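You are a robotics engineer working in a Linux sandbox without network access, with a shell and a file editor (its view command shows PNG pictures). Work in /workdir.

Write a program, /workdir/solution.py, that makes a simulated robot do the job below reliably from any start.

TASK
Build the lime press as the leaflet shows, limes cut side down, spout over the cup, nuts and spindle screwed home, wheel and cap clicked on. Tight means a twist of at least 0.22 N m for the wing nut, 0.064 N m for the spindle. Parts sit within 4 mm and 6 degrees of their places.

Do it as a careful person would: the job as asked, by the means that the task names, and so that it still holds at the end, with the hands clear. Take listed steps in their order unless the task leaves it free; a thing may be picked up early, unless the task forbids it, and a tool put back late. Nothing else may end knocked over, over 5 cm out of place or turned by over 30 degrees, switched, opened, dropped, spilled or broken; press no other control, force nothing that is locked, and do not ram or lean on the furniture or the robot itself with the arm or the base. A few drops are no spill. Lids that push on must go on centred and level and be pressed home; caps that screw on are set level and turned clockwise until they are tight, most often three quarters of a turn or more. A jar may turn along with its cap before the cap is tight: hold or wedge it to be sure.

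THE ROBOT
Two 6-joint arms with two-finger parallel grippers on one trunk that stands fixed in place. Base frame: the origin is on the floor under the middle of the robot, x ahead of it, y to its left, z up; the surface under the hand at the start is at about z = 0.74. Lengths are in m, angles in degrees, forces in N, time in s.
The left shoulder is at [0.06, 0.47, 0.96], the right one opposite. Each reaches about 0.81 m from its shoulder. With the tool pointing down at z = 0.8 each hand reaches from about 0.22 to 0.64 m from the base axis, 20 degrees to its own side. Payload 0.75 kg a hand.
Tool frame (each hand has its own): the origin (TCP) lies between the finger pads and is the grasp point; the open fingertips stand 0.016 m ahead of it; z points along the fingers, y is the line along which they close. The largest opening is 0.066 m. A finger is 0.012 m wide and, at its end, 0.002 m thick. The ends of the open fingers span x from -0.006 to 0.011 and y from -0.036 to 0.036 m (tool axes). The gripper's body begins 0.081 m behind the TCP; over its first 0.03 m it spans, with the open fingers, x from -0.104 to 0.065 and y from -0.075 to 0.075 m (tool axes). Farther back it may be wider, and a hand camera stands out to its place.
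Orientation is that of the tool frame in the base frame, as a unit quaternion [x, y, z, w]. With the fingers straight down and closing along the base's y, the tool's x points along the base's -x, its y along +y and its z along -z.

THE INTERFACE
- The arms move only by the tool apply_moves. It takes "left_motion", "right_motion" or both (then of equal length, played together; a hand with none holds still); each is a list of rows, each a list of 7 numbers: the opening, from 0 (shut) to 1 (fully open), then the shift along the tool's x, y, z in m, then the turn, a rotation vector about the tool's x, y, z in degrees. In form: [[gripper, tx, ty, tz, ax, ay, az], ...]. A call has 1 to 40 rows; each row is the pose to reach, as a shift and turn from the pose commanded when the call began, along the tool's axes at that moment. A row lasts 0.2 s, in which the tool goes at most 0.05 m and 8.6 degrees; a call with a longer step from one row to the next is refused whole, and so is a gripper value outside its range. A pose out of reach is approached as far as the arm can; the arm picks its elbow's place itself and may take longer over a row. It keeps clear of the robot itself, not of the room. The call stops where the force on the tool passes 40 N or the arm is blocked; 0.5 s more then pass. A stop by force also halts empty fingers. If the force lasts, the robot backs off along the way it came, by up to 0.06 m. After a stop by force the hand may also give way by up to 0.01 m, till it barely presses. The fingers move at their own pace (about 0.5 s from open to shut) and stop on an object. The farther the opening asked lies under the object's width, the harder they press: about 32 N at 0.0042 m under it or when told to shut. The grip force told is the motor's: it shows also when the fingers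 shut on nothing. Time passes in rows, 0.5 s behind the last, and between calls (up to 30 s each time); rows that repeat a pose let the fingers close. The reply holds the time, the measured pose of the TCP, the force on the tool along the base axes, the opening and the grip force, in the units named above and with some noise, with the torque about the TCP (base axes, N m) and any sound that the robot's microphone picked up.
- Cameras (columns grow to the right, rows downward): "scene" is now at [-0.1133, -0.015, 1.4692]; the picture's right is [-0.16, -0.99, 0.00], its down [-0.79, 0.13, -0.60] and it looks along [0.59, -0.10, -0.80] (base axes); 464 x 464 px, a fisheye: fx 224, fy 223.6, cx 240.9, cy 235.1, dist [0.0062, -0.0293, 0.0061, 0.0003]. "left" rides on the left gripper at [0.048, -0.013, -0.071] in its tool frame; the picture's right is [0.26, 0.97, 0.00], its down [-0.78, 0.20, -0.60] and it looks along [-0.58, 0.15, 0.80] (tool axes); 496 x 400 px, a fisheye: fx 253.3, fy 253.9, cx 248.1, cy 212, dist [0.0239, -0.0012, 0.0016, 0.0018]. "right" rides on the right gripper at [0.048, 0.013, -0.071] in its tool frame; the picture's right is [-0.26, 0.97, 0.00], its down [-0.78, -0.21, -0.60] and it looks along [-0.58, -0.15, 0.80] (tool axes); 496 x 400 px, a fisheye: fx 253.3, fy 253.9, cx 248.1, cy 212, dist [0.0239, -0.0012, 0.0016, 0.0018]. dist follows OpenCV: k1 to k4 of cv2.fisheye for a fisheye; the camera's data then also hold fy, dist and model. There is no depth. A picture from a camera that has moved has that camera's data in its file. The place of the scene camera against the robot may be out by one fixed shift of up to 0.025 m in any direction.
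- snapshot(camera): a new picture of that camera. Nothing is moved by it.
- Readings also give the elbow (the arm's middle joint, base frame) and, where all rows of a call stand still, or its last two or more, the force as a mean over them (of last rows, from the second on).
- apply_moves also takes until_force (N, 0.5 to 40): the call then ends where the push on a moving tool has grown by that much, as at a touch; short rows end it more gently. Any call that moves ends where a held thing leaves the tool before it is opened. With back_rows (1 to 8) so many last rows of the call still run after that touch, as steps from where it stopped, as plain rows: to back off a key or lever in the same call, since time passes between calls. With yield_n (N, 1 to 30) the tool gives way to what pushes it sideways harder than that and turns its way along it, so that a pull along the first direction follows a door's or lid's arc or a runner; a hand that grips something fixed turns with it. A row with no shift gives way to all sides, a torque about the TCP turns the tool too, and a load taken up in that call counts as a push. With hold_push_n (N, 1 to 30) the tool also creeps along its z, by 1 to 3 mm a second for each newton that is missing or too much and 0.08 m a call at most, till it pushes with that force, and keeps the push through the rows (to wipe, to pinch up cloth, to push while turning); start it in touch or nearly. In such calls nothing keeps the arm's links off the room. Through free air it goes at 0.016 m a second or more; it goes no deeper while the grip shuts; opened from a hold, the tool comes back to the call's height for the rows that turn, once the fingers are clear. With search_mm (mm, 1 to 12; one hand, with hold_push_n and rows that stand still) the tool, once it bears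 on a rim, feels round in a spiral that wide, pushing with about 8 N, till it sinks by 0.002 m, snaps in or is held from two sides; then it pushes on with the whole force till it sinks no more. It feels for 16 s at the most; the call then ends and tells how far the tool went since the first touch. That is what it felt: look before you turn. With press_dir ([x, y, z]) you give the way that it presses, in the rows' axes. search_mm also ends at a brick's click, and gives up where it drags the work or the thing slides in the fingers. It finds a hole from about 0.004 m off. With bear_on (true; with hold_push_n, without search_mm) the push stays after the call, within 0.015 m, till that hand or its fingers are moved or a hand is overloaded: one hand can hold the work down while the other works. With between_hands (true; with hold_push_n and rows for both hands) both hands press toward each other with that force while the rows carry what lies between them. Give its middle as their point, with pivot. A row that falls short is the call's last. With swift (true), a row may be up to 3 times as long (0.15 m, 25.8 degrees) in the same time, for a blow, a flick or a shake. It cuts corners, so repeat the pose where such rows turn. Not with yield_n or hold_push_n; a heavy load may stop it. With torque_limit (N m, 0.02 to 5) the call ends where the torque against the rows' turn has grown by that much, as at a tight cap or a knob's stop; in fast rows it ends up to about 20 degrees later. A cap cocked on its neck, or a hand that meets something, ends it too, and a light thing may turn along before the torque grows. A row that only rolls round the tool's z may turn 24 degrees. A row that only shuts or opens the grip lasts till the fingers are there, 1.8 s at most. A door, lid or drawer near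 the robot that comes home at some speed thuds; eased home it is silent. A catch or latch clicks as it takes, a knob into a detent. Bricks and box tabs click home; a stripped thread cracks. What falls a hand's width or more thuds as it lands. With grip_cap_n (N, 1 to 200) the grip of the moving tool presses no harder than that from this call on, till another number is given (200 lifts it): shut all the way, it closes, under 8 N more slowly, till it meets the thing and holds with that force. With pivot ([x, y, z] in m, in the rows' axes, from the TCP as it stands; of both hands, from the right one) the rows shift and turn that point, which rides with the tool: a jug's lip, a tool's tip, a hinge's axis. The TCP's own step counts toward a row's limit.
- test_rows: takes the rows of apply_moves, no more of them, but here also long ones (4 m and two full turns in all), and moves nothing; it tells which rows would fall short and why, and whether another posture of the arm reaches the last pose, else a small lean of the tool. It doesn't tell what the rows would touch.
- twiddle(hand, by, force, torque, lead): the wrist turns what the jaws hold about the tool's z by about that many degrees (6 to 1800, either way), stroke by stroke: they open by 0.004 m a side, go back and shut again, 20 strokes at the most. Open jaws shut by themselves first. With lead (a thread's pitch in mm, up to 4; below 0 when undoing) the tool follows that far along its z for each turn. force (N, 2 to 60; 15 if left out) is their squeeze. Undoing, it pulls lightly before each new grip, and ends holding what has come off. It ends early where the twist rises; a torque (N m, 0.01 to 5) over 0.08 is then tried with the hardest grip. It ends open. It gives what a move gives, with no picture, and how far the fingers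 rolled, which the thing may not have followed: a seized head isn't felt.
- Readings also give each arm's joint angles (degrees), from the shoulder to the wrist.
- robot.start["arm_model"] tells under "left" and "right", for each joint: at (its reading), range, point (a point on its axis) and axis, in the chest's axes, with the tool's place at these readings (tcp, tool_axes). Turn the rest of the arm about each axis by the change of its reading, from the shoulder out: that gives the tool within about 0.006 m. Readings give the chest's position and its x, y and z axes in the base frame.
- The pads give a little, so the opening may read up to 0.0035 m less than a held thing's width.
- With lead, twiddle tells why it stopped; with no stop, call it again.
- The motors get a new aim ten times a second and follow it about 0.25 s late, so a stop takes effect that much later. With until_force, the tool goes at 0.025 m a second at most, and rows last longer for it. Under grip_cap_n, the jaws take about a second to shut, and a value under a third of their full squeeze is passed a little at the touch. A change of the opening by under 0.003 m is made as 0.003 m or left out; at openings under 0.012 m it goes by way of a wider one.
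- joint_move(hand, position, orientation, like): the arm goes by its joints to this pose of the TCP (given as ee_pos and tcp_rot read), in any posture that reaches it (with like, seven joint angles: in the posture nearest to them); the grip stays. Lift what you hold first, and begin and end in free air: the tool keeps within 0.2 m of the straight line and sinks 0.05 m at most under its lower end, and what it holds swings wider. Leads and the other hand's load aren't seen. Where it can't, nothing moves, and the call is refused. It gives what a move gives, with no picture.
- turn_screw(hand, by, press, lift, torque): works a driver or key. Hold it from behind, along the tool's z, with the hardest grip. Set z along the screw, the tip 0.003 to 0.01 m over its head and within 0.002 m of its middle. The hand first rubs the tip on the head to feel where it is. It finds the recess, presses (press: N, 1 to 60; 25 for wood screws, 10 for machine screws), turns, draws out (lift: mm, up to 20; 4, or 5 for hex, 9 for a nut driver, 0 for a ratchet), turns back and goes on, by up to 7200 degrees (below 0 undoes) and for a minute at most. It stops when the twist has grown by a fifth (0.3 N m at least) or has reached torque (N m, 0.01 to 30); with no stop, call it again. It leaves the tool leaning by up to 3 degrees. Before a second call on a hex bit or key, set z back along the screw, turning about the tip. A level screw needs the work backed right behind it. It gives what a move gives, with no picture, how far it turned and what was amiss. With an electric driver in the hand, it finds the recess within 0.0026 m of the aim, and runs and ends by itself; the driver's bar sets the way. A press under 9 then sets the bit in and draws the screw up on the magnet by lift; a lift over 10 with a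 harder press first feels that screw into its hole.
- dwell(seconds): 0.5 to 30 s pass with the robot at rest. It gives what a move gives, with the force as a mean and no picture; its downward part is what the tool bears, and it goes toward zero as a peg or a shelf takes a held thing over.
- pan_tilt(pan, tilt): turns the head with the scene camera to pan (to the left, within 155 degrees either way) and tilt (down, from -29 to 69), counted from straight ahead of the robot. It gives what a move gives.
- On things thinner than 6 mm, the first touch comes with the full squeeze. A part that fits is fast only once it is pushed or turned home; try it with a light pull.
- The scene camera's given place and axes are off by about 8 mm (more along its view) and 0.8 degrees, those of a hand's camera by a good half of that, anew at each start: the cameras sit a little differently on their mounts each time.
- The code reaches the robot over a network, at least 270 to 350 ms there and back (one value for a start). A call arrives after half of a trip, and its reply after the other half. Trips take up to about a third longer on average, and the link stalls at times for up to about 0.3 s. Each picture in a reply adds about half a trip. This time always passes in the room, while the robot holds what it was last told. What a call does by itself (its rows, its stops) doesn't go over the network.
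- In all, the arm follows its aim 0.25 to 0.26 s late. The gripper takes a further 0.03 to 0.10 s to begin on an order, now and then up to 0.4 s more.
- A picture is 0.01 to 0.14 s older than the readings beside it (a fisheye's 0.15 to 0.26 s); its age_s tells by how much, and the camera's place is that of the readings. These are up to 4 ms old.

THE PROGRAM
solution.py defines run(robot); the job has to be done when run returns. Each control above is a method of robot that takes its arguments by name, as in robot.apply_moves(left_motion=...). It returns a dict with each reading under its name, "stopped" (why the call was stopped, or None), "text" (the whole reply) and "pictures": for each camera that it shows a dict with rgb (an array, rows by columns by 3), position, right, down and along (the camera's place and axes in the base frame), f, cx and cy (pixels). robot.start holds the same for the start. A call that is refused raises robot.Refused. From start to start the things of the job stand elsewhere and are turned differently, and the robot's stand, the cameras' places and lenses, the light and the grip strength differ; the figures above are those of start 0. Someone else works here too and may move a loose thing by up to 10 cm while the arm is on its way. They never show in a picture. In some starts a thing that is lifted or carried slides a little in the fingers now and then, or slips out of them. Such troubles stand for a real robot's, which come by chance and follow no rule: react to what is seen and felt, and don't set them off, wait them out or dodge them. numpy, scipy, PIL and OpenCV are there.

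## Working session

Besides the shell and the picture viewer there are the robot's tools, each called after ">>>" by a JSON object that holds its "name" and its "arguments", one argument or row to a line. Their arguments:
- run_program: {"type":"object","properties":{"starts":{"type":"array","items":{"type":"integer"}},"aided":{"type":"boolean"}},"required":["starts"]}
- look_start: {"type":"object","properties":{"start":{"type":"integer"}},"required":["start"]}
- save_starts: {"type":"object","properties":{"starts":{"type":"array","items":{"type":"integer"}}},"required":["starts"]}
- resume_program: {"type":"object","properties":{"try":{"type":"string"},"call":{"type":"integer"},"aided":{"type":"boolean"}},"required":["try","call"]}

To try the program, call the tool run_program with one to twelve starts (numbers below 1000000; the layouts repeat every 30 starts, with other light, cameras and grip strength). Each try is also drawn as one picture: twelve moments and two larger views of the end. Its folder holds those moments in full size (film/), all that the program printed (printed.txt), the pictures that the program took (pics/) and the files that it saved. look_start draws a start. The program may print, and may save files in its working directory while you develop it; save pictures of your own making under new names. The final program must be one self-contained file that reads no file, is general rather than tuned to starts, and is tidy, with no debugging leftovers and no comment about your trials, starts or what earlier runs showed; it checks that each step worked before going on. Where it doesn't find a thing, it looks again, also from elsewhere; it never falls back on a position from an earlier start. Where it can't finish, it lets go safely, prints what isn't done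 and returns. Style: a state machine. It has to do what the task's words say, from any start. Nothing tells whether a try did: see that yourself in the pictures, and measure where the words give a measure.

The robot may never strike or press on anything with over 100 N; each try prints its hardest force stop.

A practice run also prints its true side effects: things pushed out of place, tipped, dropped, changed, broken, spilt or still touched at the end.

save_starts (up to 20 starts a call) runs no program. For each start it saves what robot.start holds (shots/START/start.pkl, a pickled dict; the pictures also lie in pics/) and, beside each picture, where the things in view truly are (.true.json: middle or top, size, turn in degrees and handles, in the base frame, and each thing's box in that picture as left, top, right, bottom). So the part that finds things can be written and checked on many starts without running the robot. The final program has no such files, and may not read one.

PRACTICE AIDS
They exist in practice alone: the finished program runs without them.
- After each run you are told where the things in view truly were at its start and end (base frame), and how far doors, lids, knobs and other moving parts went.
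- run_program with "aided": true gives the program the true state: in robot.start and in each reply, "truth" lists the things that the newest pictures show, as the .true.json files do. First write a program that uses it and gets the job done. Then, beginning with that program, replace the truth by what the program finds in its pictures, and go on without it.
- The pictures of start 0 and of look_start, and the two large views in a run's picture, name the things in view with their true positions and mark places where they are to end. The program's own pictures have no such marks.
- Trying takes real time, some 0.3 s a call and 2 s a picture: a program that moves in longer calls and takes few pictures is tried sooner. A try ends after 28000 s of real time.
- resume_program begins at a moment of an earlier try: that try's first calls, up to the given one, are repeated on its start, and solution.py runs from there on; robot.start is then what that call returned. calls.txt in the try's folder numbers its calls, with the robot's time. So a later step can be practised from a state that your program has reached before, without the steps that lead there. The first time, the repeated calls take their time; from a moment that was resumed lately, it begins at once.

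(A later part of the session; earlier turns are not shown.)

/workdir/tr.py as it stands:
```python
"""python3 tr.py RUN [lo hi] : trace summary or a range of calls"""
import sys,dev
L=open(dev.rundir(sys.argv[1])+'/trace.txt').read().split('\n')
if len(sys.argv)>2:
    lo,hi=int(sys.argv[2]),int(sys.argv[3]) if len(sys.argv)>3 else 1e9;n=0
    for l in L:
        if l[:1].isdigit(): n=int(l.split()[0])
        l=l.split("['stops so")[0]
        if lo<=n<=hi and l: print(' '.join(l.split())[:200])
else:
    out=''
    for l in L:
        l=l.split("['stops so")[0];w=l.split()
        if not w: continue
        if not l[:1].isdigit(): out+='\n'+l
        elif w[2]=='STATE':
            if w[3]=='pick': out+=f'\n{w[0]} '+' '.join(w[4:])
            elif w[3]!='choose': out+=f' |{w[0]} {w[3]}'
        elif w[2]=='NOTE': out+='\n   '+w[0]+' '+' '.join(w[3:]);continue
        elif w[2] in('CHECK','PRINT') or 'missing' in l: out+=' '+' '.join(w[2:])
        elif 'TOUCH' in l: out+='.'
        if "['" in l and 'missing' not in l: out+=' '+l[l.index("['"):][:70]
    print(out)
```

```bash
cd /workdir && python3 tr.py 044.88 817 834 | cut -c1-200; python3 tr.py 044.57 920 968 | cut -c1-200
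```

```text
818 2067s/1647 r 38 [315.2 -51.4 794.9] err [1.6 0.5 0.4] [0.2 0.3 0.1] F [0.7 2.2 2.5] op65.8
819 2067s/1648 fit nut [819] 0.42 [0.5 0.6 0.1] [16.2 -0.2 10. ] 0.1s
820 2070s/1649 r 4 [305.6 -33.9 779.9] err [-1.5 -3. 0.4] [0.1 0. 0.1] F [1.4 3.3 0.5] op52.7
821 2070s/1650 fit nut [819, 821] 0.39 [-0.1 0.3 0.1] [-15.5 0.4 -11. ] 0.1s
822 2073s/1650 r 2 [304.8 -34.2 774.7] err [-0.7 -1.6 2.1] [-0.3 0.3 -0.1] F [ 4.6 16.8 -5.6] op52.7
823 2075s/1651 r 5 [304.8 -34.2 756.5] err [ 1.3 -1. 0.6] [-0.3 0.3 -0.3] F [-2.7 -6.1 3.1] op52.7
824 2076s/1651 r 1 [304.8 -34.2 756.5] err [ 0.7 -1.1 0.8] [-0.1 0. 0.1] F [ 5.3 15.7 -4.9] op52.7
825 2077s/1651 r 1 [304.8 -34.2 756.5] err [ 0.8 -1.1 0.6] [-0. 0. 0.1] F [ 3.4 10.7 -4.9] op52.7
826 2079s/1652 r 1 [304.8 -34.2 756.5] err [ 0.4 -0.8 -0.2] [ 0.1 -0. -0.1] F [ 1.3 4.1 -4.5] op52.7
827 2081s/1652 r 3 TOUCH [304.8 -34.2 752.5] err [ 1. -0.1 -1.3] [-0.1 0. 0.2] F [ -4.1 -14.3 4.7] op52.5
828 2084s/1653 r open 0.0 -> 12.0 sq15 moved [-1. -1.8 -0.5]
828 2084s/1653 PRINT pick: the nut isn't gripped
828 2084s/1654 STATE recover right nut stage w39 lean55
829 2085s/1654 r open 19.0 -> 18.7 sq0 moved [-0.2 1.4 -0.2]
830 2087s/1655 r 4 [304.7 -32.8 783.9] err [-2. -0.1 1.6] [-0.1 0. -0.7] F [ 2.5 7.5 -4.7] op19.0
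830 2087s/1655 STATE choose
830 2087s/1655 STATE search
831 2092s/1656 r 16 [324.5 -47.9 873.2] err [-1.4 0.2 -0.9] [-0.1 0.1 -0. ] F [ 6.6 12.1 -0.9] op66.0
833 2099s/1659 r 23 [ 300. -400. 1030.] err [ 1.4 3.6 -1. ] [-0.5 -0.7 -0.1] F [5.7 1.8 2.8] op66.0
834 2105s/1661 l 24 [292.3 6.1 879.5] err [-0.4 -2.1 0. ] [0. 0. 0.] F [ 0.8 -0.9 3.2] op65.8
920 2177s/1840 r 4 TOUCH [ 549.9 -243.8 763.8] err [ 3.3 4.7 -3.5] [-0.8 0.4 0.8] F [-8.8 -2.6 10.1] op53.2
920 2177s/1840 PRINT pick: the right hand doesn't get round the nut
920 2177s/1840 STATE recover right nut stage w39 lean55
921 2178s/1840 r 4 [ 552.7 -242.6 799.8] err [-0.8 -2.1 2.5] [ 0.1 0.3 -0. ] F [ 9.5 1.8 -5.5] op53.2
921 2178s/1840 STATE choose
921 2178s/1840 STATE review
922 2185s/1842 r 23 [ 542.1 -262.4 938.4] err [-0.5 0. 0.2] [-0.1 0.2 0.1] F [-13.2 -5.6 -2.4] op66.0
924 2190s/1844 r 16 [ 587.2 -351.9 903.5] err [1.2 0.1 0.3] [ 0.1 0.1 -0.1] F [ 3.1 -0.1 2.5] op66.0
925 2190s/1846 STATE choose
925 2190s/1864 STATE pick right nut stage w39 lean90
926 2205s/1867 r 32 [ 521.3 -244.1 805.8] err [ 1.3 -0.8 0.2] [ 0.1 -0.1 -0.1] F [-0.3 0. 2. ] op66.0
927 2205s/1869 fit nut [927] 0.42 [0.3 0.1 0.5] [-19. 0.1 -0.9] 0.2s
928 2208s/1869 r 4 [ 550.7 -238.9 790.8] err [-1.9 0.5 -0.6] [-0.3 0.1 -0.1] F [1.9 0.4 3.1] op52.8
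929 2208s/1871 fit nut [927, 929] 0.42 [-0.4 0.1 0.9] [ 0. 0. -0.] 0.3s
930 2210s/1871 r 4 [ 548.4 -239.7 788.5] err [ 0.5 -1.3 2.2] [0.4 0.4 0.2] F [ 9.3 6. -4.7] op52.8
931 2212s/1872 r 4 [ 548.4 -239.7 770.8] err [-0.1 0.3 -0.4] [-0.1 0.2 0.1] F [1.9 1.6 2.9] op52.8
932 2214s/1873 r 3 TOUCH [ 548.4 -239.7 766.8] err [ 0.6 4.1 -3.5] [-0.4 0. 0.2] F [-7.9 -4.3 5.9] op52.8
933 2216s/1874 r open 0.0 -> 9.2 sq18 moved [0.8 0.3 1.8]
933 2216s/1874 PRINT pick: the nut isn't gripped
933 2216s/1874 STATE recover right nut stage w39 lean90
934 2218s/1874 r open 16.2 -> 16.0 sq0 moved [-0.7 0. 0.5]
935 2220s/1875 r 4 [ 552. -238.3 799.4] err [ 0.1 -1.4 2. ] [ 0.2 -0.3 0.2] F [ 0. -1.3 -5.4] op16.0
935 2220s/1875 STATE choose
935 2220s/1875 STATE search
936 2226s/1877 r 23 [ 541.3 -250.6 936.5] err [-0.3 -0.3 -0.5] [ 0.3 -0.2 0.1] F [-13.6 -5.6 -2.9] op66.0
938 2231s/1879 r 14 [ 575.5 -290.9 926.4] err [0.6 0.7 1.8] [0. 0. 0.1] F [5.7 1.2 2.3] op66.0
939 2231s/1880 STATE locate
939 2231s/1897 [('pan', np.float64(0.27)), ('spindle', np.float64(0.33))] missing []
939 2231s/1897 STATE choose
939 2231s/1907 STATE pick right nut stage w39 lean90
940 2251s/1911 r 10 [ 555. -199.8 805.8] err [-2.7 0.2 -0.8] [-0.1 0.2 -0.2] F [-2.8 -1.4 2.4] op66.0
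941 2251s/1912 fit nut [941] 0.40 [-0.4 0.9 0.5] [-19. 0.1 -0.9] 0.1s
942 2254s/1912 r 4 [ 563.9 -222.7 790.8] err [ 2.6 -1.5 -0.9] [ 0.2 -0. 0.4] F [2.3 0.8 2.2] op52.8
943 2254s/1913 fit nut [941, 943] 0.40 [-0.1 -0.2 0.8] [ 0. -0. -0.1] 0.2s
943 2254s/1913 PRINT pick: the right arm can't reach
943 2254s/1913 STATE recover right nut stage w39 lean90
944 2256s/1914 r 4 [ 566.3 -224.5 821.6] err [0.5 1.1 3.3] [-0.5 0.1 -0.1] F [ 1.1 1.1 -5.4] op52.8
944 2256s/1914 STATE choose
944 2256s/1922 STATE pick right nut stage w39 lean110
945 2264s/1924 r 5 [ 535.8 -232.4 804.8] err [-1.2 1. 0.7] [ 0.1 0.2 -0.4] F [2.1 1.5 2.2] op66.0
946 2264s/1926 fit nut [946] 0.43 [0.2 0.3 0.4] [-17.8 -0.1 -6.7] 0.1s
947 2267s/1926 r 4 [ 562.8 -220.3 789.8] err [1.6 2.7 2.8] [-0.4 0.1 -0.1] F [-10. -6.7 1.1] op53.2
948 2267s/1928 fit nut [946, 948] 0.45 [-0.1 -0.1 0.3] [-0. -0. 0.] 0.2s
948 2267s/1928 PRINT pick: the right arm can't reach
948 2267s/1928 STATE recover right nut stage w39 lean110
949 2270s/1928 r 4 [ 561.4 -223.7 817.8] err [0.5 1.5 2.9] [-0.2 0.1 0.1] F [ 0.7 0. -4.7] op53.2
949 2270s/1928 STATE choose
949 2270s/1937 STATE pick right nut stage w39 lean110
950 2283s/1940 r 32 [ 538.2 -238.3 804.8] err [ 0.6 0.2 -1.9] [-0.3 0.3 -0. ] F [1. 1.4 2.7] op66.0
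951 2283s/1941 fit nut [951] 0.46 [ 0.3 -0.1 0.6] [17.8 -0.1 -6.8] 0.2s
952 2286s/1942 r 4 [ 565.3 -225.7 789.8] err [ 0. -2.2 1.4] [ 0.5 -0. -0.2] F [-5.7 -3.8 2.7] op52.8
953 2286s/1943 fit nut [951, 953] 0.45 [-0. 0.2 1.3] [-0.1 0. -0.3] 0.2s
953 2286s/1943 PRINT pick: the right arm can't reach
953 2286s/1943 STATE recover right nut stage w39 lean110
954 2288s/1943 r 4 [ 563.5 -227.1 818.5] err [-0.1 -0.1 1.2] [ 0.1 -0. 0.1] F [ 2.7 1.6 -5.9] op52.8
954 2288s/1943 STATE choose
954 2288s/1950 STATE pick right nut stage w39 lean55
955 2299s/1952 r 15 [ 542. -245.7 802.9] err [-0.2 0.2 -2.6] [-0.1 0. -0.1] F [ 1.2 -0.5 2.5] op66.0
956 2299s/1953 fit nut [956] 0.55 [0.9 1.1 0.8] [ 0.5 5.7 -0.5] 0.1s
957 2302s/1954 r 5 [ 569.5 -231.3 787.9] err [ 1.6 2.2 -2.3] [-0.1 0.1 -0.4] F [-5.7 -1.3 2.3] op52.8
958 2302s/1955 fit nut [956, 958] 0.46 [ 0.1 -0.6 -1.1] [-0.2 -0.5 2.3] 0.2s
959 2304s/1955 r 3 [ 569.3 -232.4 782.4] err [ 1.9 1.2 -2.8] [-0.4 -0.2 -0.4] F [-9.5 -0.9 2.4] op52.8
960 2306s/1956 r 6 [ 569.3 -232.4 764.1] err [ 0.6 0.2 -0.3] [-0.1 0.1 -0.2] F [-9.5 -1.6 4. ] op52.8
961 2308s/1956 r 3 TOUCH [ 569.3 -232.4 760.1] err [-0.3 1.7 -0.1] [-0.3 0. 0.2] F [-14.7 -2.8 3.8] op52.8
962 2310s/1957 r open 0.0 -> 15.6 sq0 moved [-1. 0.6 -1.6]
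962 2310s/1957 PRINT pick: the nut isn't gripped
962 2310s/1957 STATE recover right nut stage w39 lean55
963 2312s/1958 r open 22.6 -> 22.8 sq0 moved [-0.3 -0.1 -0.1]
964 2313s/1958 r 4 [ 572.3 -233.8 790.4] err [-2.5 -1.7 3.1] [0.5 0.1 0.3] F [17.3 4. -5.4] op22.8
964 2313s/1958 STATE choose
964 2313s/1958 STATE search
965 2319s/1960 r 20 [ 549.5 -236. 936.5] err [-0.6 0.6 3.5] [0.3 0.4 0.3] F [ 4.7 2.6 -3.2] op65.6
967 2324s/1962 r 14 [ 567.9 -285.5 926.4] err [-0. -1.1 0.6] [-0. 0. -0.2] F [-0.9 -0.5 1.6] op65.6
968 2324s/1962 STATE locate
968 2324s/1972 [('pan', np.float64(0.27)), ('spindle', np.float64(0.33))] missing []
968 2324s/1972 STATE choose
968 2324s/1978 STATE pick right nut stage w39 lean70
```

```bash
cd /workdir && for s in 77 68 76; do python3 tr.py 044.$s | grep -n -i "pan" | cut -c1-330; done; python3 tr.py 044.77 118 174 | cut -c1-200
```

```text
1: |0 survey |38 locate [('rack', np.float64(0.31)), ('pan', np.float64(0.33))] missing []
2:52 left pan stage w3 lean0. |61 put_down. |68 drag
5:137 left pan seat w3 lean10. |146 insert.. |158 check CHECK pan [-0.2 0.1 -0.2] [ -0. -0.1 155.3] False |162 turn_pan.. ['stopped in row 14 (left hand): the arm was blocked (hand on somethin PRINT turn_pan: the left hand was stopped: stopped in row 14 (left hand): the arm was blocked (hand on something outside); the commanded 
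1: |0 survey |38 locate [('pan', np.float64(0.31)), ('nut', np.float64(0.32))] missing []
7:161 left pan seat w3 lean20. |171 insert... |191 check CHECK pan [-0.2 -0.9 1.1] [-0.1 -0.1 -3.9] True
9:219 left sieve seat w11 lean0. |228 insert.. |239 check CHECK sieve [-0.3 0.2 -0.3] [ 0. 0.1 -0. ] True |243 check CHECK pan [-0.5 -0.9 0.8] [-0.1 0. -4.2] False |247 turn_pan. PRINT turn_pan: the pan isn't gripped |256 recover |258 search |262 locate [('pan', np.float64(0.27))] missing [] |262 check CHECK pan [-0.2 -0.7 0.4] 
16:424 left plate seat w23 lean0. |433 insert.. |444 check CHECK plate [1.6 0.7 0.9] [-0. -0.1 0. ] True |448 check CHECK pan [-0.2 -0.8 0.5] [-0.2 -0.2 -3.9] True |452 centre |457 nudge. |471 centre
2:42 left pan stage w3 lean0. |51 put_down.
7:162 left pan seat w3 lean0. |171 insert.. |185 check CHECK pan [2.5 1.4 1. ] [ 0.4 -0.6 0.1] False |189 turn_pan. PRINT turn_pan: the pan isn't gripped |197 recover |199 search |203 locate [('rack', np.float64(0.3)), ('nut', np.float64(0.3)), ('pan', 0.0)] missing [] |203 check CHECK pan [ 1.7 1. -0.1] [ 0.4 -0.1 0.6] True
9:233 left sieve seat w11 lean0 PRINT pick: the sieve isn't where it should be |237 recover |238 check CHECK pan [1.5 0.5 0.7] [-0.3 0.1 0.6] True |242 search |246 locate [('rack', np.float64(0.3)), ('nut', np.float64(0.3)), ('pan', 0.0)] missing []
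10:246 left sieve seat w11 lean10. |255 insert.. |267 check CHECK sieve [-0.4 -0.5 -0.5] [0.1 0.1 0. ] True |271 check CHECK pan [1.6 0.7 0.2] [ 0.1 -0.1 0.5] True |275 centre
16:392 left plate seat w23 lean0. |401 insert.. |412 check CHECK plate [-0.1 0. 0.6] [ 0.1 -0.3 -0. ] True |416 check CHECK pan [2.5 1.8 0.7] [ 0.8 -0.4 0.2] False |420 turn_pan. PRINT turn_pan: the pan isn't gripped |429 recover |431 search |435 locate [('rack', np.float64(0.3)), ('nut', np.float64(0.3)), ('pan', 0.0)] missing 
31:711 left nut stage w39 lean40. |720 put_down. ['stopped in row 7 (left hand): the held thing left the tool; the comm PRINT put_down: the nut has slipped out of the fingers |724 recover |726 search |732 locate [('rack', np.float64(0.3)), ('pan', 0.0)] missing []
118 325s/617 l 4 [271.4 255.7 793.4] err [-0.7 0.9 -1. ] [-0.1 -0.3 -0. ] F [-0.4 1.6 -5.4] op52.8
118 325s/618 STATE insert left strainer seat w55 lean0
119 328s/620 l 9 [347.2 210.5 851.3] err [1. 1.4 0.2] [ 0.1 -0.1 -0.2] F [-5.3 5. -1.4] op52.8
120 328s/622 fit HELD strainer [120] 0.42 [-0.4 0.1 -0.2] [-0.2 -0.5 -0. ] 0.1s
120 328s/622 fit base [120] 0.50 [ 0. -0.2 0.1] [ 0. -0. -0.] 0.2s
120 328s/623 fit cup [120] 0.36 [-0.3 0. 0. ] [-0. -0. 0.] 0.0s
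121 332s/625 l 7 [367. 233.6 831.9] err [-0.9 0.3 -1. ] [-0.1 0. -0.1] F [ 1.3 -1.4 3.4] op52.8
122 332s/626 fit HELD strainer [122] 0.44 [-0.3 0.1 -0.3] [-0.1 -0.3 0. ] 0.1s
122 332s/627 fit base [120, 122] 0.52 [ 0. 0.1 -0. ] [-0. -0. 0.] 0.3s
122 332s/628 fit cup [120, 122] 0.40 [-0. -0.3 0. ] [-0. -0. -0.] 0.1s
123 335s/629 l 3 [366.9 233.5 828.3] err [-0.3 0.2 0.6] [ 0. 0.1 -0.1] F [ 2.3 -1.5 2.5] op52.8
124 336s/630 l 2 [366.9 233.5 825.3] err [-0.4 -0.1 -0.6] [ 0. -0.1 0.2] F [ 0.9 -0.9 4.1] op52.8
125 338s/632 l 5 TOUCH [367. 233.5 816.8] err [-0.1 -0.2 0.7] [ 0. 0. -0.1] F [ 2.1 -1.5 2.5] op52.8
126 338s/633 fit HELD strainer [126] 0.43 [-0.3 0.1 -0.4] [-0.1 -0.4 -0. ] 0.1s
127 341s/634 l 2 TOUCH [367. 233.5 810.8] err [-0.6 -0.3 -0.4] [ 0. -0.2 -0. ] F [ 1.7 -0.5 6.5] op52.8
128 342s/635 l open 62.0 -> 62.0 sq0 moved [0.2 0.3 0.8]
129 344s/636 l 4 [367.3 233.3 846.4] err [-0.3 -1. -1.7] [-0. -0.3 0.2] F [-1.2 -0.4 -6. ] op62.0
129 344s/636 STATE check left strainer seat w55 lean0
130 346s/637 l open 66.0 -> 66.0 sq0 moved [-0.3 -0.3 -0.4]
132 349s/640 l 8 [347.6 209. 853.5] err [-0.1 0.3 -0.7] [-0. -0. -0.2] F [ 0.3 -0.3 3.9] op66.0
133 349s/641 fit base [131, 133] 0.52 [-0. 0. -0.1] [ 0. -0. -0.1] 0.3s
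133 349s/641 fit strainer [131, 133] 0.40 [-1.2 0.1 0.2] [ 0.2 0.2 -0. ] 0.1s
133 349s/641 CHECK strainer [ 1.2 0.1 -0.2] [-0.2 0.2 -0. ] True
133 349s/641 STATE choose
134 354s/643 l 12 [463.8 373.3 886.3] err [ 0.2 1.8 -0.2] [0. 0.1 0. ] F [-7.3 1.2 -0.1] op66.0
136 359s/646 l 15 [482.6 418.4 870.1] err [ 0.1 0.4 -0.4] [-0.1 -0. 0. ] F [2.3 0.5 3.9] op66.0
137 359s/647 fit pan [135, 137] 0.32 [ 0.4 0.2 -0.1] [0.4 0. 1. ] 0.2s
137 359s/648 fit pan [135, 137] 0.28 [-0.1 0. 0. ] [-0.1 0. -0.2] 0.1s
137 359s/660 STATE pick left pan seat w3 lean10
138 372s/664 l 14 [477.9 316.8 889.4] err [-1.6 -0.5 -0.3] [ 0.1 -0.4 -0. ] F [ 9.7 -2.9 -1.9] op66.0
139 372s/666 fit pan [139] 0.18 [-2.1 1.7 0.8] [ 0. -0. -0.] 0.1s
140 376s/667 l 10 [494.1 342.1 794.4] err [-0.7 1. 0.5] [-0.1 0.2 -0.1] F [ 1.9 -1. 2.5] op17.0
141 376s/668 fit pan [139, 141] 0.24 [-0.7 -0.7 0.2] [-0. -0. 0.] 0.1s
142 378s/668 l 2 [494.3 341.1 790.3] err [-1.1 -1.4 0.4] [ 0.1 -0.1 0. ] F [ 1.3 -1.4 4.7] op17.0
143 380s/669 l 4 [494.3 341.1 775. ] err [ 0.1 -0.1 -0.5] [0.2 0. 0.2] F [ 1.1 -1.3 3.4] op17.0
144 381s/670 l 3 TOUCH [494.3 341.1 771. ] err [-0.5 -0.8 -1.2] [ 0.1 -0.1 0.2] F [-2. 0.7 5.3] op16.8
145 383s/671 l open 0.0 -> 3.2 sq33 moved [-0.6 0.5 0.5]
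146 385s/673 l 6 [494.9 340.3 818.8] err [ 2.8 -2.8 2.4] [ 0.2 0.3 -0.3] F [-0.6 0.8 -8.1] op3.2
146 385s/673 STATE insert left pan seat w3 lean10
147 392s/678 l 29 [506.5 171.4 872.2] err [ 2.2 0.2 -0.7] [0.3 0.2 0.1] F [ 1. -1.1 1.4] op3.2
148 392s/680 fit HELD pan [148] 0.21 [ 3.8 -0.8 1.2] [ 0.6 -1.6 -1.9] 0.1s
148 392s/680 fit base [148] 0.23 [-0.1 0.1 -0.4] [-0. 0. 0.1] 0.2s
149 396s/683 l 7 [534. 160.4 854. ] err [-0.1 1.1 1.5] [-0.1 -0.2 -0.3] F [ 0.1 -0.5 0.7] op3.2
150 396s/684 fit HELD pan [150] 0.22 [ 3.6 -0.6 1.3] [ 0.7 -1.9 -2. ] 0.1s
150 396s/685 fit base [148, 150] 0.24 [-0. 0.1 -0.1] [-0. -0. 0.1] 0.3s
151 398s/686 l 2 [534.1 160. 850.5] err [0.8 0.3 0.2] [-0. 0. -0.2] F [-12.3 8.9 -1.1] op3.2
152 400s/687 l 2 [534.1 160. 847.5] err [0.9 1.2 3.1] [-0.1 0. -0. ] F [ 3.9 -3.5 -0.3] op3.2
153 401s/688 l 2 [534.1 160. 847.5] err [-0.3 0.5 -0.6] [-0.2 -0. -0.2] F [-13. 9.4 -2.4] op3.2
154 404s/689 l 5 TOUCH [534.1 160. 839. ] err [-0.8 -0.4 -0.3] [ 0.1 0. -0.1] F [ 1.9 -1.2 1.9] op3.2
155 404s/691 fit HELD pan [155] 0.22 [ 3.6 -0.5 0.6] [ 0.2 -2.2 -1.9] 0.1s
156 406s/692 l 1 TOUCH [534.1 160. 838. ] err [-0.9 -0.5 -0.7] [ 0.1 0. -0.1] F [ 3. -2.8 2.8] op3.0
157 407s/693 l open 10.0 -> 10.0 sq0 moved [-0. -0.1 0.7]
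158 409s/694 l 4 [535. 160.6 869.2] err [0.2 0.4 1.2] [-0.1 -0.1 0.2] F [ 2.2 -1.6 -4.6] op10.0
158 409s/694 STATE check left pan seat w3 lean10
159 415s/697 l 21 [396.6 234.1 952.9] err [-0.5 0.5 -0.2] [-0.2 -0.4 -0.1] F [ 8.8 -5.6 0.6] op66.0
161 420s/701 l 15 [334.8 195.3 936.7] err [ 0.1 -0.9 -0.6] [ 0.1 -0.1 0. ] F [ 1. -0.5 3.6] op66.0
162 420s/702 fit pan [160, 162] 0.30 [ 1.5 -0.4 -0.1] [0.5 0.1 0.2] 0.2s
162 420s/703 fit pan [160, 162] 0.38 [-0. -0.2 0.2] [ 0.2 -0.1 0.3] 0.1s
162 420s/704 fit base [160, 162] 0.46 [ 0.7 -0.6 0. ] [-0. -0.1 -0. ] 0.3s
162 420s/704 fit pan [160, 162] 0.38 [ 0. -0.1 0.2] [0. 0. 0.] 0.2s
162 420s/704 CHECK pan [-0.2 0.1 -0.2] [ -0. -0.1 155.3] False
162 420s/704 STATE choose
162 420s/704 STATE turn_pan left pan seat None
163 428s/708 l 23 [510.6 133.6 895.5] err [ 2. 2.1 -2. ] [ 0. -0.2 -0. ] F [ 1.8 -1.5 3.2] op66.0
164 428s/709 fit pan [164] 0.39 [ 0.6 0.8 -0.7] [0.2 0.1 0. ] 0.1s
165 431s/711 l 5 [526.9 115.5 860.5] err [ 0.5 -1. 0.7] [-0.1 -0.1 0.1] F [10.3 -8.2 1.2] op41.0
166 431s/712 fit pan [164, 166] 0.37 [-0. 0.1 -0.1] [ 0. -0. 0.] 0.1s
167 433s/713 l 1 [527.1 115.5 857.1] err [ 0.2 -0.3 -1.7] [-0.1 0.2 -0. ] F [-14.7 10.2 -1. ] op41.0
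168 435s/713 l 5 [527.1 115.5 841. ] err [0.9 0.2 2.5] [ 0.2 0.3 -0. ] F [ 5.9 -4.3 1.8] op41.0
169 436s/714 l 1 TOUCH [527.1 115.5 837. ] err [-0.2 0.4 -2.9] [ 0.1 0. -0. ] F [-6.2 4.6 -2.8] op41.0
170 438s/715 l open 0.0 -> 26.8 sq33 moved [-0.3 0.2 -0.2]
171 442s/719 l 15 TOUCH [379.1 228.5 839.9] err [ 91.4 106. -2.8] [ 1.3 -0.6 -104.7] F [-11. 9.3 -0.2] op27.0 stopped in row 14 (left hand): the arm was blocked (hand on something outside); the comman
171 442s/719 PRINT turn_pan: the left hand was stopped: stopped in row 14 (left hand): the arm was blocked (hand on something outside); the commanded pose is now the measured one
171 442s/719 STATE recover left pan seat w27 lean0
172 445s/722 l 12 [417.2 93.9 952.6] err [ 0.5 1.8 10.8] [0.8 0.3 0.4] F [ 1.6 -1.6 -6.6] op27.0
172 445s/727 PRINT recover: Grasp(tool=array([[-1. , 0. , 0. , 0.1],
[ 0. , 1. , 0. , 0. ],
[ 0. , 0. , -1. , 0. ],
[ 0. , 0. , 0. , 1. ]]), width=0.0274, cost=0.0, seating=0.0, squeeze=200) is not in list
172 445s/727 Traceback (most recent call last):
File "solution.py", line 1986, in step
return state()
File "solution.py", line 2023, in recover
self.transfer = plan_put_down(self.transfer, terrain, staging)
~~~~~~~~~~~~~^^^^^^^^^^^^^^^^^^^^^^^^^^^^^^^^^
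File "solution.py", line 1596, in plan_put_down
costs, turns = (table[:, GRASPS[name].index(transfer.grasp)] for table in grasp_costs(arm, name, frames, terrain))
^^^^^^^^^^^^
File "solution.py", line 1596, in <genexpr>
costs, turns = (table[:, GRASPS[name].index(transfer.grasp)] for table in grasp_costs(arm, name, frames, terrain))
~~~~~~~~~~~~~~~~~~^^^^^^^^^^^^^^^^
ValueError: Grasp(tool=array([[-1. , 0. , 0. , 0.1],
[ 0. , 1. , 0. , 0. ],
[ 0. , 0. , -1. , 0. ],
[ 0. , 0. , 0. , 1. ]]), width=0.0274, cost=0.0, seating=0.0, squeeze=200) is not in list
172 445s/727 STATE recover left pan seat w27 lean0
173 450s/729 l 4 [418.8 94.2 971.8] err [0.1 0.9 3.1] [-0.1 -0. 0.4] F [-4.5 4.9 -5.7] op26.8
173 450s/732 PRINT recover: Grasp(tool=array([[-1. , 0. , 0. , 0.1],
[ 0. , 1. , 0. , 0. ],
[ 0. , 0. , -1. , 0. ],
[ 0. , 0. , 0. , 1. ]]), width=0.0274, cost=0.0, seating=0.0, squeeze=200) is not in list
173 450s/732 Traceback (most recent call last):
File "solution.py", line 1986, in step
return state()
File "solution.py", line 2023, in recover
self.transfer = plan_put_down(self.transfer, terrain, staging)
~~~~~~~~~~~~~^^^^^^^^^^^^^^^^^^^^^^^^^^^^^^^^^
File "solution.py", line 1596, in plan_put_down
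costs, turns = (table[:, GRASPS[name].index(transfer.grasp)] for table in grasp_costs(arm, name, frames, terrain))
^^^^^^^^^^^^
File "solution.py", line 1596, in <genexpr>
costs, turns = (table[:, GRASPS[name].index(transfer.grasp)] for table in grasp_costs(arm, name, frames, terrain))
~~~~~~~~~~~~~~~~~~^^^^^^^^^^^^^^^^
ValueError: Grasp(tool=array([[-1. , 0. , 0. , 0.1],
[ 0. , 1. , 0. , 0. ],
[ 0. , 0. , -1. , 0. ],
[ 0. , 0. , 0. , 1. ]]), width=0.0274, cost=0.0, seating=0.0, squeeze=200) is not in list
173 450s/732 STATE recover left pan seat w27 lean0
174 454s/734 l 4 [419.7 94.2 998.7] err [-0.1 1.6 6.3] [0.4 0.3 0.5] F [-11.1 11.3 -6.5] op26.8
174 454s/739 PRINT recover: Grasp(tool=array([[-1. , 0. , 0. , 0.1],
[ 0. , 1. , 0. , 0. ],
[ 0. , 0. , -1. , 0. ],
[ 0. , 0. , 0. , 1. ]]), width=0.0274, cost=0.0, seating=0.0, squeeze=200) is not in list
174 454s/739 Traceback (most recent call last):
File "solution.py", line 1986, in step
return state()
File "solution.py", line 2023, in recover
self.transfer = plan_put_down(self.transfer, terrain, staging)
~~~~~~~~~~~~~^^^^^^^^^^^^^^^^^^^^^^^^^^^^^^^^^
File "solution.py", line 1596, in plan_put_down
costs, turns = (table[:, GRASPS[name].index(transfer.grasp)] for table in grasp_costs(arm, name, frames, terrain))
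^^^^^^^^^^^^
File "solution.py", line 1596, in <genexpr>
costs, turns = (table[:, GRASPS[name].index(transfer.grasp)] for table in grasp_costs(arm, name, frames, terrain))
~~~~~~~~~~~~~~~~~~^^^^^^^^^^^^^^^^
ValueError: Grasp(tool=array([[-1. , 0. , 0. , 0.1],
[ 0. , 1. , 0. , 0. ],
[ 0. , 0. , -1. , 0. ],
[ 0. , 0. , 0. , 1. ]]), width=0.0274, cost=0.0, seating=0.0, squeeze=200) is not in list
174 454s/739 PRINT clock 454.3 calls 174 cpu 126 real 739 MB 327
```

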